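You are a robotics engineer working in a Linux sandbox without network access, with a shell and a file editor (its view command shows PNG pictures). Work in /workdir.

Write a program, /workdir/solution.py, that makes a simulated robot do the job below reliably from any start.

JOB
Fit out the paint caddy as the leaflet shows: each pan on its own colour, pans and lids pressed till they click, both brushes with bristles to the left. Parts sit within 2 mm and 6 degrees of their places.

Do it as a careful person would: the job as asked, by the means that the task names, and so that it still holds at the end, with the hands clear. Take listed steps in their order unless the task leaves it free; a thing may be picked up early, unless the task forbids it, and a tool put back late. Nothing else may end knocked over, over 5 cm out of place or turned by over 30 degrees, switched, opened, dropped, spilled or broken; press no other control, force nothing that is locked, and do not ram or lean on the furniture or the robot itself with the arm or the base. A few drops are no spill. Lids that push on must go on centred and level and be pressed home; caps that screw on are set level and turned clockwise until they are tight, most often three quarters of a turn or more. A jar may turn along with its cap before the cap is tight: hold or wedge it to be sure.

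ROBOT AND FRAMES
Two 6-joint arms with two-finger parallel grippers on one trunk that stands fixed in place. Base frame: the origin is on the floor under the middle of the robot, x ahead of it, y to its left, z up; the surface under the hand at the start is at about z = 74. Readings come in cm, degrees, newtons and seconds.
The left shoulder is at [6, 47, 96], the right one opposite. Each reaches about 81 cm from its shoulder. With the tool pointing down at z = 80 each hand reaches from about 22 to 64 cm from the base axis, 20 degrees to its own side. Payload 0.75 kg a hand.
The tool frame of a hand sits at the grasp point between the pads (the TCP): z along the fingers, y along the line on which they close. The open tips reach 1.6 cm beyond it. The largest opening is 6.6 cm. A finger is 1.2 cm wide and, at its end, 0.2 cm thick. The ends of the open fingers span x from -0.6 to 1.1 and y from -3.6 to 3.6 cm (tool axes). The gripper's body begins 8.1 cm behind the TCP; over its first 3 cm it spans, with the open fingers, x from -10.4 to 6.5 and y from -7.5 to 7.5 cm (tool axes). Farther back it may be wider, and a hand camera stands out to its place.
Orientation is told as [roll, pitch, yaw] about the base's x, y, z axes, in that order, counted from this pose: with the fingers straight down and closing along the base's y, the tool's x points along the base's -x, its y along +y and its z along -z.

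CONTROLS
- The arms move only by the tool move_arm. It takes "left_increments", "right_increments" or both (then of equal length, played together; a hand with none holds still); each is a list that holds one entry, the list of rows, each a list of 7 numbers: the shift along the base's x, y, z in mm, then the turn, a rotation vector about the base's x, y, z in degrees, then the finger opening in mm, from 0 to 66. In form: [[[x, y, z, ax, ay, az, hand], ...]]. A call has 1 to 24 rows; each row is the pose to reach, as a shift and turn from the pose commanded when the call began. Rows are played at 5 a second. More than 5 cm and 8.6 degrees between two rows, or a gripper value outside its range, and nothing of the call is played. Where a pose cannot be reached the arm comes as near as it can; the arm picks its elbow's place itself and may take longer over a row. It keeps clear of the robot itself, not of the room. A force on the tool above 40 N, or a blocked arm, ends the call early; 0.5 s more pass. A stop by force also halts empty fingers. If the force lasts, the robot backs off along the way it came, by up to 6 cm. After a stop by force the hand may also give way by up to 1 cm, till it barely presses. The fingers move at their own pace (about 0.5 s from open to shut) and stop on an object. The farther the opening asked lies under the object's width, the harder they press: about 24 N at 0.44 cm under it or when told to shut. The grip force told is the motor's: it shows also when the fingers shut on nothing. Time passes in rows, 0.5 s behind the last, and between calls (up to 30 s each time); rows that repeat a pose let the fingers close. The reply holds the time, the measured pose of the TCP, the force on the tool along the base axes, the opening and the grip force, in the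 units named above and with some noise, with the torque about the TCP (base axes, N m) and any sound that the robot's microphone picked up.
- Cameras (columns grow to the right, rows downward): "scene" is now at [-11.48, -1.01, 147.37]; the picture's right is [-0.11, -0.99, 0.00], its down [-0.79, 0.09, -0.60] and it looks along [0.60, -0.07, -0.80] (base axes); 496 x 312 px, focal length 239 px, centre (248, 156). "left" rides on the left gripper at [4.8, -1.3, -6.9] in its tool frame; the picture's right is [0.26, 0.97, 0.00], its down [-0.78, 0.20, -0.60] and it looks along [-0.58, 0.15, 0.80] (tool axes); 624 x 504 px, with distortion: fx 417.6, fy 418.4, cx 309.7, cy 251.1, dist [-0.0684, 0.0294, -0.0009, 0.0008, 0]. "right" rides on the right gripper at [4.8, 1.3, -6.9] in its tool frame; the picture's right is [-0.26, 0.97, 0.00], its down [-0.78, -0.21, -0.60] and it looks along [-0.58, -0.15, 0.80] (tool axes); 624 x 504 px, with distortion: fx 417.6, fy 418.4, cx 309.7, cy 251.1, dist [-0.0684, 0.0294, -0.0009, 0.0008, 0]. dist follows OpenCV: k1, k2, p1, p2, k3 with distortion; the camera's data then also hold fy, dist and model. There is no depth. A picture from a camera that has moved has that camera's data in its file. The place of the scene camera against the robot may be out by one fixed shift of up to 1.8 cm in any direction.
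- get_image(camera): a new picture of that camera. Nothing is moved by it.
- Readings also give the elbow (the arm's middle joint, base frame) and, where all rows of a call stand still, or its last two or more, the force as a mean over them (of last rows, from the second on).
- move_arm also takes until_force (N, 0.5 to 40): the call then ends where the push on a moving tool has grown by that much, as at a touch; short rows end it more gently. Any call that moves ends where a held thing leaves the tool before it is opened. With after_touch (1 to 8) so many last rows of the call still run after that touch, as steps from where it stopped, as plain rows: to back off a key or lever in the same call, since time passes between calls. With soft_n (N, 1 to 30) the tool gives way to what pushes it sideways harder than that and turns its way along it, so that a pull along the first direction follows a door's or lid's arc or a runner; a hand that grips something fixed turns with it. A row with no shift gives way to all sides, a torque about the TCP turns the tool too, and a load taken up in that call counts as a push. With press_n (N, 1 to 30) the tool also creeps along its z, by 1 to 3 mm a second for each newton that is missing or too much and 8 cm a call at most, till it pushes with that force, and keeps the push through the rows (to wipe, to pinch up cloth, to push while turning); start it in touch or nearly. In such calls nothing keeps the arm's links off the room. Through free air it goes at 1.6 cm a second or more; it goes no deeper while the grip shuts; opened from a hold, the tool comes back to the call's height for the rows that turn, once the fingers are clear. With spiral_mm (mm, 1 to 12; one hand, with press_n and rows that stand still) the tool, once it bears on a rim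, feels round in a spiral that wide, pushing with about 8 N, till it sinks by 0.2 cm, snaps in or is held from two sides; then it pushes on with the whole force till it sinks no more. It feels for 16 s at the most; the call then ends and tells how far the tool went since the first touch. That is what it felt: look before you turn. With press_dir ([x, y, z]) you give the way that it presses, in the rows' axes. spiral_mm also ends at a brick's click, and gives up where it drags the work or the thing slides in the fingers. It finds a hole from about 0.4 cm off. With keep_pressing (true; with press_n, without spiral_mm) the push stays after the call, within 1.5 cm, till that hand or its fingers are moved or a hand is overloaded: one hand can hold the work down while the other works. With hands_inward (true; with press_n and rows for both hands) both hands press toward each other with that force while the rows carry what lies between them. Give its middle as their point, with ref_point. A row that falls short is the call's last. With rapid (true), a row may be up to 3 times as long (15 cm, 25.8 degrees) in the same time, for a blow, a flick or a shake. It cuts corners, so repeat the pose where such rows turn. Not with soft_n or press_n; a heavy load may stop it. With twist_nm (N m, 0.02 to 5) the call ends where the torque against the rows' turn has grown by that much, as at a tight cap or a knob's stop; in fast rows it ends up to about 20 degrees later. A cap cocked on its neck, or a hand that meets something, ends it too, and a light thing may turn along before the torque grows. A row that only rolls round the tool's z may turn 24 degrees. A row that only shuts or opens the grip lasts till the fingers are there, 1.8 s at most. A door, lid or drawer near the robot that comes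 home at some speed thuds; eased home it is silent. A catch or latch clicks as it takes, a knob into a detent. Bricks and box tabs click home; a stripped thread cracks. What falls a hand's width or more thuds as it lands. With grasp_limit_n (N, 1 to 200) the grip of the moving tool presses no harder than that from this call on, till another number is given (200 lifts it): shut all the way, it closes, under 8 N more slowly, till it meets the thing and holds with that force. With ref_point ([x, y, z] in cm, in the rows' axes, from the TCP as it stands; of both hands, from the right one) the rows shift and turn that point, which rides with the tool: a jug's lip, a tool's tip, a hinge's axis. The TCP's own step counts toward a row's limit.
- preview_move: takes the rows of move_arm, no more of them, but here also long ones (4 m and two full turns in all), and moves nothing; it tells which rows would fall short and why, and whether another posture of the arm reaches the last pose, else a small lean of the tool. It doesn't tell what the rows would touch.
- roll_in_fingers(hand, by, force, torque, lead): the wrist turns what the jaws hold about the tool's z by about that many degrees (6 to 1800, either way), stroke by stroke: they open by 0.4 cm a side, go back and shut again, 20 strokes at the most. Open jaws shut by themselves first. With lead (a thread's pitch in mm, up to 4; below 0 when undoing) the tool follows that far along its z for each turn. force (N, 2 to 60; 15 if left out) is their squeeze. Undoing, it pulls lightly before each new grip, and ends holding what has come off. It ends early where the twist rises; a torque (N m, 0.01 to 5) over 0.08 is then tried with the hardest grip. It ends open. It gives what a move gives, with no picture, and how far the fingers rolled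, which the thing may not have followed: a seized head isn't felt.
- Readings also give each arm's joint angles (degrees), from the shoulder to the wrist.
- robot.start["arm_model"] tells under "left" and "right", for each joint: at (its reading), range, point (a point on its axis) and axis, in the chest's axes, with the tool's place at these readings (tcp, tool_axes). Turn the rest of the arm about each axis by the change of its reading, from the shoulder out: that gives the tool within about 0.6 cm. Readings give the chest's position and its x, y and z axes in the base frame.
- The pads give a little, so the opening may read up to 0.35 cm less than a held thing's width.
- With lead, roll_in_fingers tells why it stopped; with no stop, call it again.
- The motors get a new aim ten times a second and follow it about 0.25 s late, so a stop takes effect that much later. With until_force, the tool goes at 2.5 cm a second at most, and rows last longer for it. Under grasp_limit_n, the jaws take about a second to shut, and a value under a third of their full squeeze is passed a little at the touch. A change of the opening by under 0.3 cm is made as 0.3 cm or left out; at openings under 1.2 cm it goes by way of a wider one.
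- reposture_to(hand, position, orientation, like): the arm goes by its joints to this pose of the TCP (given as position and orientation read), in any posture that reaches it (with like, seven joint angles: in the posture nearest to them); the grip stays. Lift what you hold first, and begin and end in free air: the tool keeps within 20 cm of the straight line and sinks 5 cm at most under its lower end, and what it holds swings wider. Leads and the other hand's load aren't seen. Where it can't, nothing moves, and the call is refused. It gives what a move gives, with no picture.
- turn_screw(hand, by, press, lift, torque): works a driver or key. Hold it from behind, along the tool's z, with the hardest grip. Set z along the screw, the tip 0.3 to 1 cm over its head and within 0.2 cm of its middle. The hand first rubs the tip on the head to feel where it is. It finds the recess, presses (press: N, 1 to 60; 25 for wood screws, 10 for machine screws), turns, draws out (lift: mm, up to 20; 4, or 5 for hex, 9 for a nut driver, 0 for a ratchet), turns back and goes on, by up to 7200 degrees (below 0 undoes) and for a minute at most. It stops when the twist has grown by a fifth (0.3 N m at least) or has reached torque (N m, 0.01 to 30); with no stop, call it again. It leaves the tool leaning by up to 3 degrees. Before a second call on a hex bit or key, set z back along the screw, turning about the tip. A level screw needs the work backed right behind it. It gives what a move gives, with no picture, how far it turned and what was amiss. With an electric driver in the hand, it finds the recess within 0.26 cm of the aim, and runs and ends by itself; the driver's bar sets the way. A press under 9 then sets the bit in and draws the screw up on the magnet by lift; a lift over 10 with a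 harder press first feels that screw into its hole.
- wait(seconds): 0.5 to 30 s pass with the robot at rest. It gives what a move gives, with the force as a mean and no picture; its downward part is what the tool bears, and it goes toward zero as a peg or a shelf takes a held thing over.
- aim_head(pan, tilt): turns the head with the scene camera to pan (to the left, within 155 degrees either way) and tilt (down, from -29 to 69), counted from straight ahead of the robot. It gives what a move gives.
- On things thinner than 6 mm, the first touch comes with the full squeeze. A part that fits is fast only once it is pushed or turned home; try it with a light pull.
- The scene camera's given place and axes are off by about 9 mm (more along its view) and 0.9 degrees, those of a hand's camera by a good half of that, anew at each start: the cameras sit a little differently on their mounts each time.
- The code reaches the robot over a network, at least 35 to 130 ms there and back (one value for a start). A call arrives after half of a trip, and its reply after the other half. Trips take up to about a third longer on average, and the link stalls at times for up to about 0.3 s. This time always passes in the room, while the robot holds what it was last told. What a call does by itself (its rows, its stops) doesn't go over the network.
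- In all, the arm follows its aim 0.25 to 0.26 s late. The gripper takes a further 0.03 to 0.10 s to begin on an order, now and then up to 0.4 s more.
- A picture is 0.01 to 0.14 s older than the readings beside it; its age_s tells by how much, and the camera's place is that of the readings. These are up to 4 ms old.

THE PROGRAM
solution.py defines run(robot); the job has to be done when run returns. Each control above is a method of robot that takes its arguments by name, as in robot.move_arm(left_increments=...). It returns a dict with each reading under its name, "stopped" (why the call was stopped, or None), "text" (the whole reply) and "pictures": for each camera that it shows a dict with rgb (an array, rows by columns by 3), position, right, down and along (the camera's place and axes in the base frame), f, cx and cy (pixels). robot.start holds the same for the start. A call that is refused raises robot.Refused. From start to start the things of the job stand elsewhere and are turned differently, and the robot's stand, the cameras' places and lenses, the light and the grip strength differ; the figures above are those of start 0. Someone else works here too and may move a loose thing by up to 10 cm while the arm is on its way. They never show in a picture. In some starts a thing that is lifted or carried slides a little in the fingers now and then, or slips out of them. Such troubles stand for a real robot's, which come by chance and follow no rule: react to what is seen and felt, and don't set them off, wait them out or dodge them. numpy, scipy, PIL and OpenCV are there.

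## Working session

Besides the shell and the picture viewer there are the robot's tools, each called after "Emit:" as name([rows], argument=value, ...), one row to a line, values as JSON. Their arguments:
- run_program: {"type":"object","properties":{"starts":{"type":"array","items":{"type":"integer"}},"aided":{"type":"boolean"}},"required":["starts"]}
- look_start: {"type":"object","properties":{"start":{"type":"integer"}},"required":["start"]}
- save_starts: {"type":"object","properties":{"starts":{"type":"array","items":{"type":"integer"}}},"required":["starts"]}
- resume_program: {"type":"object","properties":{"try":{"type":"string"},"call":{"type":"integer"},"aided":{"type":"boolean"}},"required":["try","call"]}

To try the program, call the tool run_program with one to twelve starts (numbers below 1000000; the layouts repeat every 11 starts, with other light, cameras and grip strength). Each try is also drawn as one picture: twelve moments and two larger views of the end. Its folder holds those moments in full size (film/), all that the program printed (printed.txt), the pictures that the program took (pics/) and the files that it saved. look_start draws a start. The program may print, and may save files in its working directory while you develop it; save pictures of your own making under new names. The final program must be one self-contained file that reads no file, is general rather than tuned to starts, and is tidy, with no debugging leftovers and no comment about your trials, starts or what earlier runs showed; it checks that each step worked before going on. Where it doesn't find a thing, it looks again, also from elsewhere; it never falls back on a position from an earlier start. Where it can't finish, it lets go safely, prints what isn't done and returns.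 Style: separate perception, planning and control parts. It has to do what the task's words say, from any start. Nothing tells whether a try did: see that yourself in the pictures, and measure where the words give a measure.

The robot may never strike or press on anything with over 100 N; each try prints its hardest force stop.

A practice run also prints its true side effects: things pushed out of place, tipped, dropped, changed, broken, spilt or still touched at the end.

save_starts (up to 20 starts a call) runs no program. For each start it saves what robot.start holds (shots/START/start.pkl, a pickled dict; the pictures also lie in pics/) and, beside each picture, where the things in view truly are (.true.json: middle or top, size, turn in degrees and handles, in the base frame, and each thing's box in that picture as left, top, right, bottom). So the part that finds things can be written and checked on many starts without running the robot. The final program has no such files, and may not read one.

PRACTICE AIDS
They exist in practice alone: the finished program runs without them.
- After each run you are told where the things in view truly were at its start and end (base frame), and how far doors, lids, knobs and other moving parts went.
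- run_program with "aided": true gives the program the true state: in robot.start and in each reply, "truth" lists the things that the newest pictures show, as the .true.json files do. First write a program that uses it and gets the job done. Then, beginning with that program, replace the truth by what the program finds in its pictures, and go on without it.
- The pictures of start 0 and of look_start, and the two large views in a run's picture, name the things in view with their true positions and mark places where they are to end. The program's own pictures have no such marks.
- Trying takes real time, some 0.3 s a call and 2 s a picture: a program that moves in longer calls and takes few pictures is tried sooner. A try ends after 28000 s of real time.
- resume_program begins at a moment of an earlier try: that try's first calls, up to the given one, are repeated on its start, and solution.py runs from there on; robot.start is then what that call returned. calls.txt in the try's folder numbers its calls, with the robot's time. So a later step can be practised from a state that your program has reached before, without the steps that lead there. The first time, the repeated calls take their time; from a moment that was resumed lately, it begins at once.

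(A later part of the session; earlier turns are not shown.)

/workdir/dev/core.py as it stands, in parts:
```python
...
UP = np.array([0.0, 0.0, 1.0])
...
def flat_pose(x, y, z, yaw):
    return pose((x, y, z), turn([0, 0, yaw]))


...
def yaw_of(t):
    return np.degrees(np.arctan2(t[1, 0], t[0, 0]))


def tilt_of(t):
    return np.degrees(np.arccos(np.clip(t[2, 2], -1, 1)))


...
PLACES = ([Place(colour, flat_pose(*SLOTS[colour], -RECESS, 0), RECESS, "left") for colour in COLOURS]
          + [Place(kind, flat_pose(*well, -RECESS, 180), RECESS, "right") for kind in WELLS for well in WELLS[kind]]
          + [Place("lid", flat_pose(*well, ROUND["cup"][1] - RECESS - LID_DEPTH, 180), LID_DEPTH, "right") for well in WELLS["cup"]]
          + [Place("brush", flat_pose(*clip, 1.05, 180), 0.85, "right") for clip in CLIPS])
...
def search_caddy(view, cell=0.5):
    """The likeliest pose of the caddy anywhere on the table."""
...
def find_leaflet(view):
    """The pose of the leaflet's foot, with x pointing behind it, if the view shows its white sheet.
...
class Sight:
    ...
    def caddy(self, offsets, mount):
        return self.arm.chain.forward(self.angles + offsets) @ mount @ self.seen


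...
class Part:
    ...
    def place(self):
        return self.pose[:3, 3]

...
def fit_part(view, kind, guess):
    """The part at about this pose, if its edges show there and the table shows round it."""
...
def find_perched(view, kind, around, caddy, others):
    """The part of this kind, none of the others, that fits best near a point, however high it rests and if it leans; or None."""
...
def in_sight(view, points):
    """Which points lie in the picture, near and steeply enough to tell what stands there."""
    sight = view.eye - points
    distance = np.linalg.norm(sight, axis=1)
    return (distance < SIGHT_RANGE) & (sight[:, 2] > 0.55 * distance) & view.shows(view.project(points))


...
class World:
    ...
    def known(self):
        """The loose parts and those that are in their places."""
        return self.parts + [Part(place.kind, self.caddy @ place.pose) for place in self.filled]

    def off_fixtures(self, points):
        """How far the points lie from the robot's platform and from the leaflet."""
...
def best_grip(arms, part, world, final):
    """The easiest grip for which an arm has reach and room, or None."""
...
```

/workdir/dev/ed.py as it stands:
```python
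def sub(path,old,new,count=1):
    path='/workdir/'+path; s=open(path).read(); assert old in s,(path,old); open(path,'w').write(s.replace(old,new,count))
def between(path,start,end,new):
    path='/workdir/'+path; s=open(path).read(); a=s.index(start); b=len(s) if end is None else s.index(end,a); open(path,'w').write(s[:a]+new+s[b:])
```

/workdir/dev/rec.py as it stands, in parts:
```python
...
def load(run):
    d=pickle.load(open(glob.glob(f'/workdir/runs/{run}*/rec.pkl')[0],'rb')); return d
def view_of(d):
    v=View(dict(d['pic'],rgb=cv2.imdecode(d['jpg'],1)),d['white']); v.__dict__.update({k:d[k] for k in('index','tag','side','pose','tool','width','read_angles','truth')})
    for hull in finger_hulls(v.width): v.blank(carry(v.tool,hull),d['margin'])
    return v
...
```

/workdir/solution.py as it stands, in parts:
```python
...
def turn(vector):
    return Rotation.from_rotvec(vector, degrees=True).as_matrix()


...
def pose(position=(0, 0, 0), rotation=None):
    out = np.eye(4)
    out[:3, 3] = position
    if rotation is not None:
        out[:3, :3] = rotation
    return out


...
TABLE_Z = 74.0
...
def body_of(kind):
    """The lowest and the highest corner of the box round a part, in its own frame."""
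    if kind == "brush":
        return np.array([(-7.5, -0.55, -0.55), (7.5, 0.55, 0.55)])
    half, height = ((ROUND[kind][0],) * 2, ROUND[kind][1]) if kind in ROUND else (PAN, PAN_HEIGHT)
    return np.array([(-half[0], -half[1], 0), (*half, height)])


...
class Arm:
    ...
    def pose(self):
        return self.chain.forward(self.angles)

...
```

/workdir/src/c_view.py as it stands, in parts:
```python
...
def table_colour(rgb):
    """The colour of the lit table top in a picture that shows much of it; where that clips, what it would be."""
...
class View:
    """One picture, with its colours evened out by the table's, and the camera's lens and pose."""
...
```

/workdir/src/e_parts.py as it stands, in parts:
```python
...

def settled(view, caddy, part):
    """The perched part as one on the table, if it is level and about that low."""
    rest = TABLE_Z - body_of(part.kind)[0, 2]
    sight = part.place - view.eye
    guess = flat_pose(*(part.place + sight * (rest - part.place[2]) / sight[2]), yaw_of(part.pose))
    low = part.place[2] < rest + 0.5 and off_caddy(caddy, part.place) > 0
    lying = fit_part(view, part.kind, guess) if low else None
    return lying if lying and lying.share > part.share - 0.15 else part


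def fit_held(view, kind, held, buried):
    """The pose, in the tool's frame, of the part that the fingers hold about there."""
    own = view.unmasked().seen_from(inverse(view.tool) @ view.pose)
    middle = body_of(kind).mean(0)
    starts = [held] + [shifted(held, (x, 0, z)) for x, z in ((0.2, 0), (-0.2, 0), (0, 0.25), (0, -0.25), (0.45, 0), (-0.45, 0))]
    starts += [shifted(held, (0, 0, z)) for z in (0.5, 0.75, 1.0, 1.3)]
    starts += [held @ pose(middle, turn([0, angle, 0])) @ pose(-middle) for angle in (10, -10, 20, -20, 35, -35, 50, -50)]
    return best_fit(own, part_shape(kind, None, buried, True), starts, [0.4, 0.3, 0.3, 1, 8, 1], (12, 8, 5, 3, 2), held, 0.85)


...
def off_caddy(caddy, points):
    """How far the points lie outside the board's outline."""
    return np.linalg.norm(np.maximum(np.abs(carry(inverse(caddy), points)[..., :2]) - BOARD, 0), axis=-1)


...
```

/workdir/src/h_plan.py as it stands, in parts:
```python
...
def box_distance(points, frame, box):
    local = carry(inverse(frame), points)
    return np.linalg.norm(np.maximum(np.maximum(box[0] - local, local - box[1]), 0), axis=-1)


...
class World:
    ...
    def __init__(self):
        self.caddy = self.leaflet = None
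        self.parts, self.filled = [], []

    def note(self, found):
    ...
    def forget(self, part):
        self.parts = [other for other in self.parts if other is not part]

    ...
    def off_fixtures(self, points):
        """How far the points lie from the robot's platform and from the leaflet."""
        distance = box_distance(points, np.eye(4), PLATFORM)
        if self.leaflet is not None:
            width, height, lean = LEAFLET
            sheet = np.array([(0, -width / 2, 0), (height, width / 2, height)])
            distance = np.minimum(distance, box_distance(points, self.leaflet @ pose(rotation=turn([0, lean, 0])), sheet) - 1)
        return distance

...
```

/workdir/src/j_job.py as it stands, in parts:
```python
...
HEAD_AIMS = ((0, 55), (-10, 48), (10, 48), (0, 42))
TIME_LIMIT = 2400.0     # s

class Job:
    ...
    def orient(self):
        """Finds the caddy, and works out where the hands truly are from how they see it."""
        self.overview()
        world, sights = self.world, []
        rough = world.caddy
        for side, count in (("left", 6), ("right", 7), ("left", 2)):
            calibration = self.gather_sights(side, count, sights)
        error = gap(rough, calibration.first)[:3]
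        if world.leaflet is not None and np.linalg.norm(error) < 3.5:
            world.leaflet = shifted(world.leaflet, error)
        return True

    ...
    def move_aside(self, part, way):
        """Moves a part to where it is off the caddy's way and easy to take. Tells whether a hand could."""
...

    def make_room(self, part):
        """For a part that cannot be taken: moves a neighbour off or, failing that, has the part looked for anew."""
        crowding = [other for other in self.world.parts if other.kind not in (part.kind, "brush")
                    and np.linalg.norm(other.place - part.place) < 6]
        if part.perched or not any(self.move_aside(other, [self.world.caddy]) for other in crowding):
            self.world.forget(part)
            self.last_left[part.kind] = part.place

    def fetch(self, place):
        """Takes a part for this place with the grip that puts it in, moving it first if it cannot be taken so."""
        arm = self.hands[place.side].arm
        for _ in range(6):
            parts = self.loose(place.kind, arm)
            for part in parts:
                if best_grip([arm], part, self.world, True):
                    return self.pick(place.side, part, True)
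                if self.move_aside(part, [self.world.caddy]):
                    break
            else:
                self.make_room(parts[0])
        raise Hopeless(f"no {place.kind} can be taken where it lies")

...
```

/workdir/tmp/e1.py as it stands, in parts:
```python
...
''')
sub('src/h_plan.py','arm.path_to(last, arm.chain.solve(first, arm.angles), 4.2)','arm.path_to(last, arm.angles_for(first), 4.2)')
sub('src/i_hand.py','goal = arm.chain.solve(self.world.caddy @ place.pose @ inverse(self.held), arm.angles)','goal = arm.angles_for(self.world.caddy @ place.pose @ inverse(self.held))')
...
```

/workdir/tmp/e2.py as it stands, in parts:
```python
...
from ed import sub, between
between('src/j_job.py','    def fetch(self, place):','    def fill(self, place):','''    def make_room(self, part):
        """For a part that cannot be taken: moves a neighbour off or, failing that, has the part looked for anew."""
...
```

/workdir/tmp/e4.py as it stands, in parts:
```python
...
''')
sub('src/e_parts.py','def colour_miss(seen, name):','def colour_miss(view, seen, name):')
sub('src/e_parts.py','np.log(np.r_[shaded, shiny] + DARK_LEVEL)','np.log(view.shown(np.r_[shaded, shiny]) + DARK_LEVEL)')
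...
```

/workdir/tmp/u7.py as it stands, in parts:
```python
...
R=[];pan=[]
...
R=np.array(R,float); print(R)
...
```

```bash
cd /workdir; python3 - <<'E'
import json,glob
for s in range(0,31):
    for f in glob.glob(f'shots/{s}/pics/000_scene.true.json'):
        j=json.load(open(f))
        L=j if isinstance(j,list) else j.get('things',j)
        print(s,[ (t['name'],t.get('centre'),t.get('size'),t.get('turn',t.get('yaw'))) for t in L if 'leaf' in t['name'] or 'card' in t['name'] or 'sheet' in t['name']], len(L))
E
cat src/c_view* | sed -n 1,110p; sed -n 1,60p src/b_shapes.py
```

```text
0 [] 16
1 [] 16
2 [] 16
3 [] 16
4 [] 16
5 [] 16
6 [] 16
7 [] 16
8 [] 16
9 [] 16
10 [] 16
11 [] 16
12 [] 16
13 [] 16
14 [] 16
15 [] 16
16 [] 16
17 [] 16
18 [] 16
19 [] 16
20 [] 16
21 [] 16
22 [] 16
23 [] 16
24 [] 16
25 [] 16
26 [] 16
27 [] 16
28 [] 16
29 [] 16
30 [] 16
# ======================================================================================
# Perception: pictures, and fitting a shape to one
# ======================================================================================

CLIPPED = 250       # the level from which a pixel tells only that there is at least so much light


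def table_colour(rgb):
    """The colour of the lit table top in a picture that shows much of it; where that clips, what it would be."""
    pixels = cv2.resize(rgb, None, fx=0.25, fy=0.25, interpolation=cv2.INTER_AREA).reshape(-1, 3).astype(float)
    red, green, blue = pixels.T + 1
    warm = (red / green < 1.4) & (green / blue < 1.55) & (green > 60)
    pale = pixels[warm & ((green > blue) | (blue > CLIPPED))]
    lit = ranked(pale if len(pale) >= 200 else pixels, 45, 85)
    unclipped = pixels[warm & (green / blue > 1.12) & (red < CLIPPED)]
    if lit.max() < CLIPPED or not len(unclipped):
        return lit
    tint = ranked(unclipped, 90, 100)
    return tint * lit[2] / tint[2]


def ranked(pixels, low, high):
    """The middling colour of the pixels whose brightness ranks between these percentiles."""
    order = np.argsort(pixels.sum(1))
    return np.median(pixels[order[len(order) * low // 100:len(order) * high // 100 + 1]], axis=0)


def chroma(tones):
    return tones - tones.mean(-1, keepdims=True)


def camera_pose(picture):
    axes = np.array([picture["right"], picture["down"], picture["along"]], float).T
    return pose(picture["position"], Rotation.from_matrix(axes).as_matrix())


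class View:
    """One picture, with its colours evened out by the table's, and the camera's lens and pose."""

    def __init__(self, picture, white):
        gain = np.float32(PALETTE["table"]) / np.float32(white)
        self.ceiling = gain * (CLIPPED if max(white) > CLIPPED else np.inf)
        self.rgb = self.shown(picture["rgb"].astype(np.float32) * gain)
        self.smooth = cv2.GaussianBlur(self.rgb, (0, 0), 0.8)
        self.pose = camera_pose(picture)
        self.focal = np.array([picture["f"], picture.get("fy", picture["f"])], float)
        self.centre = np.array([picture["cx"], picture["cy"]], float) - 0.5
        self.dist = np.array(picture.get("dist", np.zeros(5)), float)
        self.clear = np.zeros(self.rgb.shape[:2], np.uint8)
        self.clear[3:-3, 3:-3] = 1

    @property
    def eye(self):
        return self.pose[:3, 3]

    def shown(self, colours):
        """What an overexposed view makes of these colours: a channel that clips counts as bright as the brightest."""
        cut = np.minimum(colours, self.ceiling)
        return np.where(colours >= self.ceiling, cut.max(-1, keepdims=True), cut)

    def seen_from(self, camera):
        other = copy.copy(self)
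        other.pose = camera
        return other

    def unmasked(self):
        other = copy.copy(self)
        other.clear = np.pad(np.ones_like(self.clear[6:, 6:]), 3)
        return other

    def project(self, points):
        local = (np.asarray(points, float) - self.eye) @ self.pose[:3, :3]
        depth = np.maximum(local[..., 2], 0.05)
        x, y = local[..., 0] / depth, local[..., 1] / depth
        r2 = np.minimum(x * x + y * y, 1.5)
        k1, k2, p1, p2, k3 = self.dist
        gain = 1 + r2 * (k1 + r2 * (k2 + r2 * k3))
        x0, y0 = np.clip(x, -1.2, 1.2), np.clip(y, -1.2, 1.2)
        bent = np.stack([x * gain + 2 * p1 * x0 * y0 + p2 * (r2 + 2 * x0 * x0),
                         y * gain + p1 * (r2 + 2 * y0 * y0) + 2 * p2 * x0 * y0], -1)
        return bent * self.focal + self.centre

    def rays(self, pixels):
        lens = np.array([[self.focal[0], 0, self.centre[0]], [0, self.focal[1], self.centre[1]], [0, 0, 1]])
        flat = cv2.undistortPoints(np.asarray(pixels, float).reshape(-1, 1, 2), lens, self.dist).reshape(-1, 2)
        return unit(np.c_[flat, np.ones(len(flat))] @ self.pose[:3, :3].T)

    def on_level(self, pixels, z):
        rays = self.rays(pixels)
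        return self.eye + rays * ((z - self.eye[2]) / np.minimum(rays[:, 2], -1e-3))[:, None]

    def blank(self, corners, margin=7):
        """Leaves out the part of the picture that a convex body covers."""
        corners = np.asarray(corners, float)
        share = np.linspace(0, 1, 6)[:, None, None, None]
        points = (corners[None, :, None] * share + corners[None, None] * (1 - share)).reshape(-1, 3)
        points = points[(points - self.eye) @ self.pose[:3, 2] > 0.4]
        if len(points) > 2:
            hull = cv2.convexHull(self.project(points).round().astype(np.int32))
            cv2.fillConvexPoly(self.clear, hull, 0)
            cv2.polylines(self.clear, [hull], True, 0, 2 * margin + 1)

    def sample(self, image, pixels, how=cv2.INTER_LINEAR):
        pixels = np.asarray(pixels, np.float32)
        table = pixels.reshape(-1, pixels.shape[-2], 2)
        values = cv2.remap(image, table[..., 0], table[..., 1], how, borderMode=cv2.BORDER_CONSTANT)
        return values.reshape(pixels.shape[:-1] + image.shape[2:])

    def shows(self, pixels):
        return self.sample(self.clear, pixels, cv2.INTER_NEAREST) > 0
# ======================================================================================
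# Shapes of the things
# ======================================================================================

TABLE_Z = 74.0
BOARD = np.array([15.6, 9.25])          # half sizes; the caddy's frame lies in its top face
BOARD_THICK = 1.8
CADDY_Z = TABLE_Z + BOARD_THICK
RECESS = 0.5                            # depth of slots and wells
SLOT = np.array([1.04, 1.63])
LABEL = np.array([0.81, 1.39])
WELL_RADIUS = 2.04
PAN = np.array([1.0, 1.6])
PAN_HEIGHT = 1.5
PAINT = np.array([0.9, 1.5])
PAN_BAND = (0.53, 1.29)
COLOURS = ["white", "yellow", "orange", "red", "pink", "purple", "blue", "teal", "green", "gold", "brown", "black"]
SLOTS = {name: np.array([-13.3 + 2.9 * (i % 6), 5.95 if i < 6 else -0.05]) for i, name in enumerate(COLOURS)}
ROUND = {"dish": (1.97, 1.78, 1.69), "cup": (1.99, 3.58, 1.7), "lid": (2.33, 1.1, 0)}   # radius, height, bore
HANDLE = ([-7.2, -3.3, 0.5, 0.55, 2.35], [0.36, 0.55, 0.55, 0.39, 0.39])                # places and radii
FERRULE = (2.34, 5.34)
RACK_Z = TABLE_Z + 2.0                  # the height of a brush's axis on its rack
RACK_RISE = 1.42                        # how much higher that is than on the table
CLIPS = [(-5.5, -4.65), (-5.5, -7.65)]
CLIP_BOX = np.array([(-0.7, -1.05, 0), (0.7, 1.05, 1.35)])
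WELLS = {"dish": [(6.4, -1.75), (12.2, -1.75)], "cup": [(6.4, 5.75), (12.2, 5.75)]}
LID_DEPTH = 0.8
LEAFLET = (42.0, 29.7, 30.0)            # width, height, backward lean

# Colours as they show when the table top shows as "table".
PALETTE = dict(
    table=(170, 170, 170), wood=(112, 72, 52), wall=(62, 40, 30), floor=(150, 152, 160), rim=(190, 195, 210),
    white=(195, 200, 220), yellow=(198, 172, 24), orange=(188, 101, 34), red=(152, 32, 37), pink=(188, 111, 158),
    purple=(82, 46, 138), blue=(40, 64, 170), teal=(37, 125, 147), green=(58, 116, 60), gold=(148, 122, 56),
    brown=(86, 55, 46), black=(30, 31, 35), side=(140, 142, 152), shade=(150, 140, 125),
    dish=(200, 203, 220), cup=(110, 112, 120), lid=(42, 90, 165), brush=(145, 30, 36), steel=(150, 150, 155),
    bristle=(125, 78, 50), dull=(75, 66, 56), dim=(110, 100, 85))
SHADOW = np.array([0.68, 0.63, 0.54])   # what a full shadow leaves of red, green and blue
DARK_LEVEL = 15.0
BLOOM = 0.002                           # how far a pan's bright rim seems to spread, for each cm it is away


@dataclass(frozen=True, eq=False)
class Place:
    """Where a part belongs: its pose in the caddy's frame, how deep it goes in, and the arm that puts it there."""
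    kind: str
    pose: np.ndarray
    depth: float
    side: str

    @property
    def buried(self):
        return RECESS + 0.1 if self.pose[2, 3] < 0 else -1.0

    @property
    def clicks(self):
        return self.kind in COLOURS or self.kind == "lid"

    @property
    def base(self):
```

View /workdir/runs/031_start78/pics/005_scene.png

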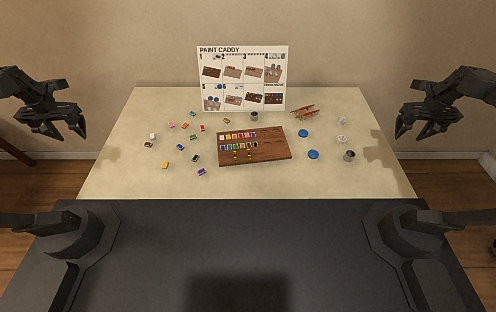

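```bash
cd /workdir; cat > tmp/g3.py <<'E'
import sys,warnings; sys.path.insert(0,'/workdir/dev'); warnings.simplefilter('ignore')
from rec import *
def pic(p):
    j=json.load(open(p[:-4]+'.json')); j['rgb']=cv2.imread(p)[...,::-1].copy(); return j
res={}
for d in sorted(glob.glob('/workdir/runs/0[23]?_start*')):
    if not os.path.exists(d+'/ck_stock.pkl'): continue
    st=int(d.split('start')[1])
    try: n,job=pickle.load(open(d+'/ck_stock.pkl','rb'))
    except Exception as e: continue
    L=job.world.leaflet
    ps=sorted(glob.glob(d+'/pics/*_scene.png'))
    p=pic(ps[1]); v=View(p,table_colour(p['rgb'])); R=find_leaflet(v); c=search_caddy(v)
    if L is None or R is None: continue
    res.setdefault(st%11,[]).append(f'{d.split("/")[-1]} used {L[:2,3]} {yaw_of(L):.1f} raw {R[:2,3]} caddy raw {c[:2,3]} true {job.world.caddy[:2,3]}')
for k in sorted(res):
    print(k); [print('  ',x) for x in res[k]]
E
python3 tmp/g3.py; sed -n 110,225p src/c_view.py
```

```text
0
   024_start33 used [71.15  6.09] -2.7 raw [70.08  5.07] caddy raw [47. -5.] true [48.07 -3.97]
   027_start55 used [69.9   6.42] -1.9 raw [67.33  7.16] caddy raw [45.5 -3. ] true [48.06 -3.75]
   028_start0 used [70.15  6.89] -1.8 raw [68.72  7.31] caddy raw [46. -3.] true [48.07 -3.69]
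   030_start66 used [66.5  5.8] 10.1 raw [71.44  8.68] caddy raw [49. -2.] true [48.04 -3.75]
   031_start77 used [71.11  6.85] -3.0 raw [70.03  6.58] caddy raw [47. -4.] true [48.08 -3.73]
1
   024_start34 used [71.8  -0.86] 1.0 raw [70.62  0.64] caddy raw [46.5 -3. ] true [47.68 -4.51]
   027_start45 used [72.25  0.29] -1.2 raw [72.1   1.95] caddy raw [47.5 -2.5] true [47.65 -4.16]
   028_start1 used [71.56  0.15] 0.8 raw [69.4  -0.19] caddy raw [45.5 -4.5] true [47.66 -4.17]
   031_start67 used [71.49  0.02] 2.1 raw [71.36 -1.79] caddy raw [47.5 -6. ] true [47.62 -4.19]
   031_start78 used [67.76  2.31] 0.0 raw [67.76  2.31] caddy raw [44. -2.] true [47.65 -4.16]
2
   024_start35 used [75.15 10.41] -3.5 raw [74.79  8.79] caddy raw [56.   6.5] true [56.36  8.12]
   027_start46 used [75.3  10.71] -4.7 raw [75.16 12.32] caddy raw [55.5 10. ] true [56.32  8.14]
   028_start2 used [79.78 12.34] -4.4 raw [79.78 12.34] caddy raw [59.5 10. ] true [34.34  4.72]
   031_start68 used [75.52  9.95] -2.3 raw [75.17  9.78] caddy raw [56.  8.] true [56.35  8.17]
3
   024_start36 used [71.56 15.18] 2.1 raw [70.19 15.42] caddy raw [44.5 11. ] true [45.87 10.76]
   025_start36 used [71.82 15.22] 2.1 raw [70.49 15.44] caddy raw [44.5 11. ] true [45.84 10.78]
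   027_start47 used [70.91 15.97] 3.1 raw [68.6  16.69] caddy raw [43.5 11.5] true [45.81 10.78]
   031_start69 used [71.89 15.44] 2.2 raw [71.55 15.65] caddy raw [45.5 11. ] true [45.84 10.8 ]
4
   024_start37 used [67.49 11.1 ] -23.4 raw [75.43  9.28] caddy raw [54.  6.] true [55.33  6.68]
   027_start48 used [77.13 10.57] 1.0 raw [74.85  9.33] caddy raw [53.   5.5] true [55.28  6.74]
   031_start70 used [77.91 10.4 ] 1.9 raw [77.02  9.18] caddy raw [54.5  5.5] true [55.39  6.73]
5
   024_start38 used [68.8   9.01] -3.3 raw [67.04  7.61] caddy raw [45.5  1. ] true [47.65  2.38]
   027_start49 used [68.72  9.39] -4.0 raw [68.46  9.58] caddy raw [47.   2.5] true [47.63  2.29]
   028_start5 used [68.53  9.3 ] -2.9 raw [69.92  8.68] caddy raw [48.  2.] true [47.68  2.3 ]
   031_start71 used [68.8   9.42] -2.5 raw [69.69 10.08] caddy raw [48.5  3. ] true [47.61  2.35]
6
   024_start39 used [77.57  4.89] -3.0 raw [77.42  6.94] caddy raw [55.5  2.5] true [55.65  0.45]
   027_start50 used [76.56  5.4 ] -2.8 raw [74.58  6.02] caddy raw [53.  1.] true [55.67  0.4 ]
   030_start61 used [76.64  4.84] -2.2 raw [75.06  6.93] caddy raw [54.   2.5] true [55.59  0.41]
   031_start72 used [77.27  4.68] -3.6 raw [77.12  2.72] caddy raw [55.5 -1.5] true [55.64  0.46]
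7
   024_start40 used [77.96 -5.84] -1.2 raw [79.06 -6.13] caddy raw [56. -9.] true [54.9 -8.7]
   027_start51 used [76.85 -5.6 ] -1.0 raw [75.96 -4.46] caddy raw [54.  -7.5] true [54.89 -8.63]
   031_start73 used [77.44 -5.84] -0.9 raw [75.03 -3.76] caddy raw [52.5 -6.5] true [54.91 -8.58]
8
   025_start41 used [69.98 10.9 ] 4.3 raw [69.98 10.9 ] caddy raw [56.  2.] true [60.9   1.18]
   027_start52 used [75.62  9.36] 4.7 raw [76.79 12.13] caddy raw [62.  4.] true [60.84  1.23]
   031_start74 used [76.2   9.32] 2.1 raw [76.82  8.05] caddy raw [61.5  0. ] true [60.89  1.27]
9
   024_start42 used [69.59  6.29] 3.5 raw [67.83  7.46] caddy raw [43. -5.] true [44.46 -6.22]
   027_start53 used [65.67  6.67] 4.7 raw [64.96  6.97] caddy raw [41.  -5.5] true [44.44 -6.34]
   030_start64 used [68.48  5.67] 5.1 raw [65.43  6.02] caddy raw [41. -6.] true [44.42 -6.3 ]
10
   024_start43 used [73.9   1.36] 2.8 raw [72.99  0.94] caddy raw [51.  -2.5] true [51.91 -2.07]
   027_start54 used [74.86  2.29] 3.1 raw [73.95  2.14] caddy raw [51. -2.] true [51.91 -1.85]
   030_start65 used [73.52  1.73] 1.6 raw [70.67  0.13] caddy raw [49.  -3.5] true [51.84 -1.91]
   031_start76 used [68.73  1.32] -0.0 raw [68.73  1.32] caddy raw [48.  -2.5] true [51.91 -1.84]
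        return self.sample(self.clear, pixels, cv2.INTER_NEAREST) > 0


@dataclass
class Fit:
    """A thing's pose in one picture, the share that agrees of its edge points that show, their number, and the pose's covariance."""
    pose: np.ndarray
    share: float = 0.0
    count: int = 0
    covariance: np.ndarray = None


def edge_lines(view, edges):
    """Where the edge points fall in the picture, and the way across the edge there."""
    pixels = view.project(edges.points)
    along = unit(view.project(edges.points + 0.01 * edges.along) - pixels)
    normal = np.c_[along[:, 1], -along[:, 0]]
    outward = view.project(edges.points + 0.01 * edges.across) - pixels
    return pixels, normal * np.sign((normal * outward).sum(1) + 1e-12)[:, None]


def find_edges(view, edges, pixels, normal, reach):
    """Looks across each edge for its step in tone. Gives how far off it lies, and whether there is one."""
    offsets = np.arange(-reach - 2, reach + 2.1, 0.5)
    profile = view.sample(view.smooth, pixels[:, None] + offsets[None, :, None] * normal[:, None]) + DARK_LEVEL
    level = profile.mean(1, keepdims=True)
    level = 0.5 * (level + level.mean(2, keepdims=True))
    steps, offsets = (profile[:, 5:] - profile[:, :-5]) / level, (offsets[5:] + offsets[:-5]) / 2
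    rise, size = edges.response(steps)
    inner = rise[:, 1:-1]
    peaks = np.where((inner >= rise[:, :-2]) & (inner >= rise[:, 2:]), inner, 0)
    merit = np.minimum(peaks, 0.7 * size[:, None]) * (1 - 0.45 * (offsets[1:-1] / (reach + 1)) ** 2) + 0.05 * peaks
    row, best = np.arange(len(pixels)), merit.argmax(1) + 1
    before, top, after = rise[row, best - 1], rise[row, best], rise[row, best + 1]
    offset = offsets[best] + 0.25 * np.clip((before - after) / np.minimum(before - 2 * top + after, -1e-6), -1, 1)
    return offset, peaks[row, best - 1] > np.maximum(0.2 * size, 0.04)


def fit_edges(view, shape, start, prior, reaches=(8, 6, 4, 3, 2), anchor=None):
    """Moves a shape, from the start pose on, till its edges lie on the picture's.

    shape(eye) gives the edges that show from a point in the thing's own frame. The prior tells how far
    (cm along and degrees about the base's axes) the pose may lie from the anchor, or else from the start.
    """
    anchor = start if anchor is None else anchor
    current, weight = start, np.diag(1 / np.asarray(prior, float) ** 2)
    fit = Fit(start)
    for reach in reaches:
        own = shape(carry(inverse(current), view.eye))
        if len(own.points):
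            own = own.where(view.shows(view.project(carry(current, own.points))))
        if len(own.points) < 8:
            return Fit(start)
        pixels, normal = edge_lines(view, own.moved(current))
        offset, found = find_edges(view, own, pixels, normal, reach)
        target = pixels + offset[:, None] * normal
        for _ in range(4):
            points = carry(current, own.points)
            pixels = view.project(points)
            miss = ((target - pixels) * normal).sum(1)
            slope = np.stack([((view.project(points + 0.01 * axis) - pixels) * normal).sum(1) * 100 for axis in np.eye(3)], 1)
            jacobian = np.c_[slope, np.cross(points - current[:3, 3], slope) * np.pi / 180]
            trust = found / (1 + (miss / (0.25 * reach)) ** 2) ** 2
            information = (jacobian.T * trust) @ jacobian + weight
            current = advanced(current, np.linalg.solve(
                information, (jacobian.T * trust) @ miss + weight @ gap(current, anchor)))
        agree = found & (np.abs(miss) < 1.2)
        fit = Fit(current, agree.mean(), len(agree), np.linalg.inv(information))
    return fit


def best_fit(view, shape, starts, prior, reaches, anchor=None, enough=0.92):
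    best = Fit(starts[0])
    for start in starts:
        if best.share < enough:
            best = max(best, fit_edges(view, shape, start, prior, reaches, anchor), key=lambda fit: fit.share)
    return best


def likeness(seen, wanted):
    """From 1 where the tones seen suit the one wanted, in light or shade, down to -0.6."""
    darker = (seen - wanted).mean(-1)
    off = np.linalg.norm(chroma(seen - wanted), axis=-1) + 0.4 * np.maximum(np.abs(darker + 0.25) - 0.5, 0)
    return np.clip(1 - off / (0.2 + 0.25 * np.linalg.norm(chroma(wanted))), -0.6, 1)


def match_patches(view, patches, start, span, spins=(0,), scales=(1,), stride=3):
    """The pose, within span pixels of the start, at which a thing's coloured patches suit the picture best."""
    points, wanted = patches
    small = cv2.resize(view.rgb, None, fx=1 / stride, fy=1 / stride, interpolation=cv2.INTER_AREA)
    clear = cv2.resize(view.clear, small.shape[1::-1], interpolation=cv2.INTER_NEAREST) > 0
    seen = np.log(small + DARK_LEVEL)
    kinds, which = np.unique(wanted, axis=0, return_inverse=True)
    steps = int(np.ceil(span / stride))
    gains = np.zeros((len(kinds), seen.shape[0] + 4 * steps + 2, seen.shape[1] + 4 * steps + 2), np.float32)
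    pad = 2 * steps + 1
    for k, kind in enumerate(kinds):
        gains[k, pad:-pad, pad:-pad] = likeness(seen, kind) * clear
    best = (-np.inf, start)
    for spin in spins:
        for scale in scales:
            trial = pose(view.eye + (start[:3, 3] - view.eye) * scale, turn([0, 0, spin]) @ start[:3, :3])
            cells = ((view.project(carry(trial, points)) + 0.5) / stride).astype(int) + pad
            inside = ((cells >= steps) & (cells < np.array(gains.shape[:0:-1]) - steps)).all(1)
            score = np.zeros((2 * steps + 1, 2 * steps + 1), np.float32)
            for (x, y), k in zip(cells[inside], which.ravel()[inside]):
                score += gains[k, y - steps:y + steps + 1, x - steps:x + steps + 1]
            if inside.any() and score.max() > best[0]:
                shift = (np.array(np.unravel_index(score.argmax(), score.shape))[::-1] - steps) * stride
                middle = view.project(carry(trial, points[inside]).mean(0))
                old, new = view.rays([middle, middle + shift])
                swing = turn(np.degrees(np.cross(old, new)))
                best = (score.max(), pose(view.eye + swing @ (trial[:3, 3] - view.eye), swing @ trial[:3, :3]))
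    return best[1], best[0]
```

```bash
cd /workdir; cat > tmp/g4.py <<'E'
import sys,warnings; sys.path.insert(0,'/workdir/dev'); warnings.simplefilter('ignore')
from rec import *
from multiprocessing import Pool
TRUE={0:(70.6,6.6,-2.3),1:(71.8,-0.1,0.7),2:(75.3,10.4,-3.5),3:(71.5,15.5,2.5),4:(77.5,10.5,1.5),5:(68.7,9.3,-3.2),6:(77,5,-2.9),7:(77.4,-5.8,-1),8:(75.8,9.5,3.7),9:(68.9,6,4.4),10:(73.8,1.8,2)}
RUN={0:'031_start77',1:'031_start78',2:'031_start68',3:'031_start69',4:'031_start70',5:'031_start71',6:'031_start72',7:'031_start73',8:'031_start74',9:'030_start64',10:'031_start76'}
def one(k):
    n,job=pickle.load(open(f'/workdir/runs/{RUN[k]}/ck_stock.pkl','rb')); w=job.world; out=[]
    x,y,a=TRUE[k]; w.leaflet=flat_pose(x,y,74,a)
    arms=[h.arm for h in job.hands.values()]
    for part in w.parts:
        w.leaflet=flat_pose(x,y,74,a)
        d=w.off_fixtures(part.place[None])[0]
        if d>14 or part.place[0]<45: continue
        row=''
        for dx,dy,da in [(0,0,0),(-1,0,0),(-2,0,0),(-3,0,0),(0,1.5,0),(0,-1.5,0),(-1.5,1.5,2.5),(-1.5,-1.5,-2.5)]:
            w.leaflet=flat_pose(x+dx,y+dy,74,a+da)
            side=next(p.side for p in PLACES if p.kind==part.kind)
            row+='F' if best_grip([job.hands[side].arm],part,w,True) else 'm' if part.kind!='brush' and best_grip(arms,part,w,False) else '-'
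        out.append(f'{k} {part.kind} {part.place[:2]} d {d:.1f} {row}')
    return out
with Pool(4) as p:
    for o in p.map(one,range(11)): print('\n'.join(o))
E
nproc; time python3 tmp/g4.py
```

```text
2
0 black [58.08 27.61] d 12.4 FFFFFFFF
0 blue [63.66 23.13] d 6.6 mmmmmmmm
0 gold [63.13 13.54] d 6.7 mmmmmmmm
0 brush [ 70.04 -24.4 ] d 9.0 FFFFFFFF
0 brush [ 74.45 -24.2 ] d 8.6 FFFFFFFF
1 orange [59.94 27.81] d 12.5 FFFFFFFF
1 teal [68.42 25.48] d 4.5 mmmmmmmm
1 red [58.23 19.06] d 12.3 FFFFFFFF
1 brush [ 66.86 -31.93] d 11.2 FFFFFFFF
1 gold [63.6   8.51] d 7.1 mmmmmmmm
1 brush [ 70.83 -30.14] d 8.3 FFFFFFFF
1 cup [65.35 -5.35] d 5.5 mmmmmmmm
2 orange [66.83 32.83] d 8.9 mmmmmmmm
2 gold [69.27 27.18] d 6.0 mmmmmmmm
2 teal [69.12 41.29] d 11.4 mmmmmmmm
2 brush [ 67.38 -21.98] d 12.4 FFFFFFFF
3 pink [73.12 47.48] d 9.9 mmmmmmmm
3 gold [64.15 37.07] d 5.5 FFFFFFFF
3 orange [69.01 40.59] d 3.4 mmmmmm-m
3 brush [ 71.91 -16.55] d 10.2 FFFFFFFF
3 brush [ 68.08 -14.3 ] d 9.0 FFFFFFFF
4 orange [67.56 38.37] d 10.6 mmmmmmmm
4 orange [64.08 26.82] d 12.0 mmmmmmmm
4 teal [74.09 45.42] d 13.2 mmmmmmmm
4 brush [ 67.72 -19.31] d 12.7 --------
4 brush [ 72.11 -19.69] d 10.1 FFFFFFFF
5 pink [62.9  37.36] d 8.9 FFFFFFFF
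5 gold [57.61 24.55] d 10.9 FFFFFFFF
5 dish [ 68.   -21.73] d 9.0 mmmmmmmm
6 teal [64.78 26.22] d 12.3 mmmmmmmm
6 brush [ 72.15 -27.22] d 11.0 FFFFFFFF
6 gold [69.84 20.73] d 6.9 mmmmmmmm
6 dish [ 66.19 -27.06] d 13.8 mmmmmmmm
6 brush [ 76.65 -27.33] d 10.3 FFFFFFFF
7 teal [72.62 28.96] d 13.7 mmmmmmmm
7 cup [ 70.23 -23.55] d 5.9 mmmmmmmm
8 orange [60.34 28.15] d 13.2 FFFFFFFF
8 gold [66.91 25.74] d 6.8 mmmmmmmm
8 teal [67.1  38.83] d 10.1 mmmmmmmm
9 orange [56.15 21.85] d 10.5 FFFFFFFF
9 teal [67.32 32.4 ] d 4.4 mmmmmmmm
9 gold [62.74 18.67] d 4.2 mmmmmmmm
10 teal [74.51 28.41] d 4.6 mmmmmm-m
10 cup [ 67.66 -19.28] d 5.9 mmmmmmmm
real	0m5.638s
user	0m10.613s
sys	0m0.165s
```

```bash
cd /workdir; cat > tmp/g5.py <<'E'
import sys,warnings; sys.path.insert(0,'/workdir/dev'); warnings.simplefilter('ignore')
from rec import *
d=load('031_start78'); n,job=pickle.load(open('/workdir/runs/031_start78/ck_done14.pkl','rb')); w=job.world
print(n,len(d['views']))
tgt=np.array([65.35,-5.35,74])
cnt=0
for x in d['views']:
    if x['index']<n or x['side']!='right': continue
    v=view_of(x)
    if not in_sight(v,tgt[None]+UP)[0] or np.linalg.norm(v.eye-tgt)>40: continue
    p=find_perched(v,'cup',tgt,w.caddy,[q for q in w.known() if q.kind!='cup' or np.linalg.norm(q.place-tgt)>3])
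    if p:
        sight=p.place-v.eye; g=flat_pose(*(p.place+sight*(74-p.place[2])/sight[2]),0); l=fit_part(v,'cup',g)
        print(x['index'],p.place,round(tilt_of(p.pose)),round(p.share,2),l and (l.place,round(l.share,2)))
        cnt+=1
        if cnt>12: break
E
python3 tmp/g5.py; cat dev/ed.py
```

```text
387 133
389 [63.56 -6.06 75.66] 4 0.66 (array([65.24, -5.68, 74.  ]), np.float64(0.54))
391 [65.3  -5.45 74.03] 0 0.89 (array([65.32, -5.43, 74.  ]), np.float64(0.89))
395 [64.63 -5.8  74.73] 1 0.86 (array([65.4 , -5.39, 74.  ]), np.float64(0.86))
397 [65.52 -5.33 73.92] 2 0.71 (array([65.33, -5.42, 74.  ]), np.float64(0.89))
401 [64.36 -5.78 75.  ] 0 0.84 (array([65.43, -5.4 , 74.  ]), np.float64(0.79))
407 [65.03 -5.65 74.37] 0 0.83 (array([65.36, -5.38, 74.  ]), np.float64(0.83))
409 [64.64 -5.71 74.7 ] 1 0.79 (array([65.35, -5.39, 74.  ]), np.float64(0.85))
415 [64.22 -5.92 75.2 ] 0 0.85 (array([65.39, -5.41, 74.  ]), np.float64(0.83))
417 [65.3  -5.46 74.04] 0 0.86 (array([65.32, -5.42, 74.  ]), np.float64(0.89))
421 [65.11 -5.78 74.45] 0 0.84 (array([65.38, -5.37, 74.  ]), np.float64(0.77))
423 [65.09 -5.91 74.57] 0 0.87 (array([65.36, -5.36, 74.  ]), np.float64(0.81))
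429 [65.31 -5.47 74.1 ] 0 0.86 (array([65.37, -5.4 , 74.  ]), np.float64(0.88))
431 [64.82 -5.62 74.42] 2 0.71 (array([65.37, -5.41, 74.  ]), np.float64(0.78))
def sub(path,old,new,count=1):
    path='/workdir/'+path; s=open(path).read(); assert old in s,(path,old); open(path,'w').write(s.replace(old,new,count))
def between(path,start,end,new):
    path='/workdir/'+path; s=open(path).read(); a=s.index(start); b=len(s) if end is None else s.index(end,a); open(path,'w').write(s[:a]+new+s[b:])
```

```bash
cd /workdir; python3 - <<'E'
import sys; sys.path.insert(0,'dev')
from ed import *
sub('src/j_job.py','np.linalg.norm(error) < 3.5:','np.linalg.norm(error) < HEAD_CAMERA_ERROR:')
sub('src/j_job.py','TIME_LIMIT = 2400.0     # s','HEAD_CAMERA_ERROR = 8.0     # the most by which the head\'s camera misplaces things on the table\nTIME_LIMIT = 2400.0         # s')
sub('src/h_plan.py','''        self.caddy = self.leaflet = None
''','''        self.caddy = self.leaflet = None
        self.leaflet_margin = 1.0
''')
sub('src/h_plan.py','''            distance = np.minimum(distance, box_distance(points, self.leaflet @ pose(rotation=turn([0, lean, 0])), sheet) - 1)
''','''            leant = self.leaflet @ pose(rotation=turn([0, lean, 0]))
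            distance = np.minimum(distance, box_distance(points, leant, sheet) - self.leaflet_margin)
''')
between('src/j_job.py','    def make_room','    def fetch','''    def make_room(self, part):
        """For a part that cannot be taken: moves a neighbour off or, failing that, has the part looked for anew.

        If it stands by the leaflet, the hand may come nearer to that from now on.
        """
        world = self.world
        crowding = [other for other in world.parts if other.kind not in (part.kind, "brush")
                    and np.linalg.norm(other.place - part.place) < 6]
        if part.perched or not any(self.move_aside(other, [world.caddy]) for other in crowding):
            world.forget(part)
            self.last_left[part.kind] = part.place
            if world.off_fixtures(part.place) < 8:
                world.leaflet_margin = 0.0

''')
between('src/e_parts.py','def settled','def fit_held','''def settled(view, caddy, part):
    """The perched part as one on the table, if it lies off the caddy and fits about as well so."""
    rest = TABLE_Z - body_of(part.kind)[0, 2]
    low = part.place[2] < rest + 0.5
    if off_caddy(caddy, part.place) == 0 or (part.kind == "brush" and not low):
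        return part
    sight = part.place - view.eye
    lying = fit_part(view, part.kind, flat_pose(*(part.place + sight * (rest - part.place[2]) / sight[2]), yaw_of(part.pose)))
    return lying if lying and lying.share > part.share - (0.15 if low else 0.08) else part


''')
E
./build.sh; python3 -c "import sys; sys.path.insert(0,'dev'); import core"; cp dev/driver_full.py solution.py; cat dev/harness.py
```

```text
"""dev only: run a Job with tracing and checkpoints"""
from rec import *
import traceback
def truths(kind):
    return [t for t in (Rec.now.last.get('truth') or []) if kind_of(t)==kind]
def log(*a): 
    with open('trace.txt','a') as f: print(f'[{Rec.now.n}]',*a,file=f)
def checkpoint(job,name):
    r=job.robot; job.robot=None
    for h in job.hands.values(): h.arm.robot=None; h.arm._reply=h.arm.reply; h.arm.reply={k:v for k,v in h.arm.reply.items() if k!='pictures'}
    try: pickle.dump((r.n,job),open(f'ck_{name}.pkl','wb'))
    finally:
        job.robot=r
        for h in job.hands.values(): h.arm.robot=r; h.arm.reply=h.arm.__dict__.pop('_reply')
    log('CHECKPOINT',name,r.n)
def restore(robot,run,name):
    n,job=pickle.load(open(f'/workdir/runs/{run}/ck_{name}.pkl','rb')); r=Rec(robot,n); job.robot=r
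    for h in job.hands.values(): h.arm.robot=r; h.arm.__dict__.pop('_reply',None)
    same=lambda q: next(p for p in PLACES if p.kind==q.kind and np.allclose(p.pose[:2,3],q.pose[:2,3],atol=.5))
    r.job=job; job.__dict__.setdefault('last_left',{}); job.world.filled=[same(q) for q in job.world.filled]; job.begun={same(q) for q in job.begun}; job.clicked={same(q) for q in job.clicked}
    return r,job
LAST={}
def keep(name):
    f=getattr(core,name)
    def g(*a,**k): LAST[name]=r=f(*a,**k); return r
    setattr(core,name,g)
for _n in ('fit_held','track_caddy','best_fit','calibrate','brush_shift'): keep(_n)
def trace(cls,name,show=lambda s,a,r:''):
    f=getattr(cls,name)
    def g(s,*a,**k):
        old=Rec.now.tag; Rec.now.tag=name if name not in('watch',) else old
        try: r=f(s,*a,**k)
        except Trouble as e: log(name,'TROUBLE',e); raise
        finally: Rec.now.tag=old
        log(name,show(s,a,r)); return r
    setattr(cls,name,g)
P=lambda p: p and f'{p.kind}({p.place[0]:.1f},{p.place[1]:.1f}) s{p.share:.2f} d{p.distance:.0f}'
CD=lambda c: f'({c[0,3]:.2f},{c[1,3]:.2f},{c[2,3]:.2f},{yaw_of(c):.1f})'
def tc(): return [(t['centre'][:2],t['yaw']) for t in truths('caddy')]
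trace(Job,'survey',lambda s,a,r:f'{a[0]} {len(s.world.parts)} parts; off {[(k,s.surplus(k)) for k in {p.kind for p in PLACES} if s.surplus(k)]}')
trace(Job,'inspect',lambda s,a,r:f'{np.round(a[0][:2])} -> {[P(p) for p in r if np.linalg.norm(p.place-a[0])<4]}')
trace(Job,'close_look',lambda s,a,r:f'{P(a[1])} -> {PP(r) if a[1].perched else P(r)}')
trace(Hand,'take',lambda s,a,r:f'{a[1]} w{s.width} lean {tilt_of(a[0].tool@np.diag([1,-1,-1,1])):.0f} skew {a[0].skew} off {s.held[:3,3]-a[0].held[:3,3]}')
PP=lambda p: p and f'{p.kind} {p.place} tilt {tilt_of(p.pose):.0f} yaw {yaw_of(p.pose):.0f} s{p.share:.2f} perched {p.perched}'
trace(Job,'seek_fallen',lambda s,a,r:f'{a[0]} {a[1]} -> {PP(r)} T{[(t["centre"],t["foot_top_z"][0],t["tilt"]) for t in truths(a[0])]}')
trace(Job,'refind_caddy',lambda s,a,r:f'{CD(s.world.caddy)} truth {tc()}')
trace(Hand,'set_down',lambda s,a,r:P(r))
trace(Hand,'sight',lambda s,a,r:f'{CD(s.world.caddy)} truth {tc()}')
trace(Hand,'drag',lambda s,a,r:f'{s.arm.side} got {CD(s.world.caddy)}')
def _watch(s,a,r):
    o=f'caddy {CD(s.world.caddy)} s{LAST["track_caddy"].share:.2f} n{LAST["track_caddy"].count}'
    if s.kind and s.kind!='brush': o+=f' held {s.held[:3,3]} {turn_of(s.held[:3,:3]@TOOL_DOWN).round(1)} s{LAST["fit_held"].share:.2f}'
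    if s.kind and getattr(s,'place',None): o+=f' rel {gap(np.eye(4),inverse(s.mouth(s.place))@s.arm.pose@s.held)}'
    if s.kind: o+=f' T{[(t["foot_top_z"][0],t["tilt"]) for t in truths(s.kind) if np.linalg.norm(t["centre"]-s.arm.pose[:3,3])<4]}'
    return o
trace(Hand,'watch',_watch)
_play=Arm.play
def play(s,c):
    try: _play(s,c)
    finally:
        e=[x for x in extra(s.reply) if 'picture' not in x and 'stops so far' not in x]
        if e or s.reply['stopped']: log('   TEXT',s.reply['stopped'],e)
Arm.play=play
trace(Hand,'press',lambda s,a,r:f'{a[1]} {r} F{s.arm.reply[s.arm.side+"_wrist_force"]} rel {gap(np.eye(4),inverse(s.world.caddy@a[0].pose)@s.arm.pose@s.held)}')
trace(Hand,'enter',lambda s,a,r:f'{s.kind} {a[1]} {r} sunk {s.sunk(a[0]):.2f}')

_put_in=Hand.put_in
def put_in(s,place):
    s.place=place; job=Rec.now.job; checkpoint(job,f'held{PLACES.index(place)}'); return _put_in(s,place)
Hand.put_in=put_in
def rel_truth(place):
    c=truths('caddy')
    if not c: return None
    C=flat_pose(*c[0]['centre'][:2],CADDY_Z,c[0]['yaw']+90*0)
    return [(t['centre'],t['foot_top_z'],t['tilt'],t['yaw']) for t in truths(place.kind) if np.linalg.norm((np.array(t['centre'])-carry(Rec.now.job.world.caddy,place.pose[:3,3]))[:2])<2.5]
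trace(Hand,'find_in',lambda s,a,r:f'{a[0].kind} sits={sits(a[0],r)} {None if r is None else gap(np.eye(4),r)} s{LAST["best_fit"].share:.2f} T{rel_truth(a[0])} {tc()}')
trace(Hand,'tamp',lambda s,a,r:f'{a[0].kind} {r}')
trace(Hand,'true_up',lambda s,a,r:f'rel {gap(np.eye(4),inverse(s.world.caddy@a[0].pose)@s.arm.pose@s.held)}')
trace(Job,'fill',lambda s,a,r:f'{a[0].kind} {r}')
trace(Job,'gather_sights',lambda s,a,r:f'{a[0]} n{len(a[2])} cost {r.cost:.0f} split {r.split} {CD(r.last)} truth {tc()} {r.offsets.ravel()}')
_complete=Job.complete
def complete(s,place):
    try: return _complete(s,place)
    finally: checkpoint(s,f'done{PLACES.index(place)}')
Job.complete=complete
_home=Job.bring_caddy_home
def home(s):
    checkpoint(s,'stock'); _home(s); checkpoint(s,'home')
Job.bring_caddy_home=home
def drive(robot,action,restored=None):
    if restored: robot,job=restore(robot,*restored)
    else: robot=Rec(robot); job=robot.job=Job(robot)
    try:
        action(job)
        job.leave()
    except Exception: log(traceback.format_exc()); print('CRASH',traceback.format_exc())
    finally: robot.save()
```

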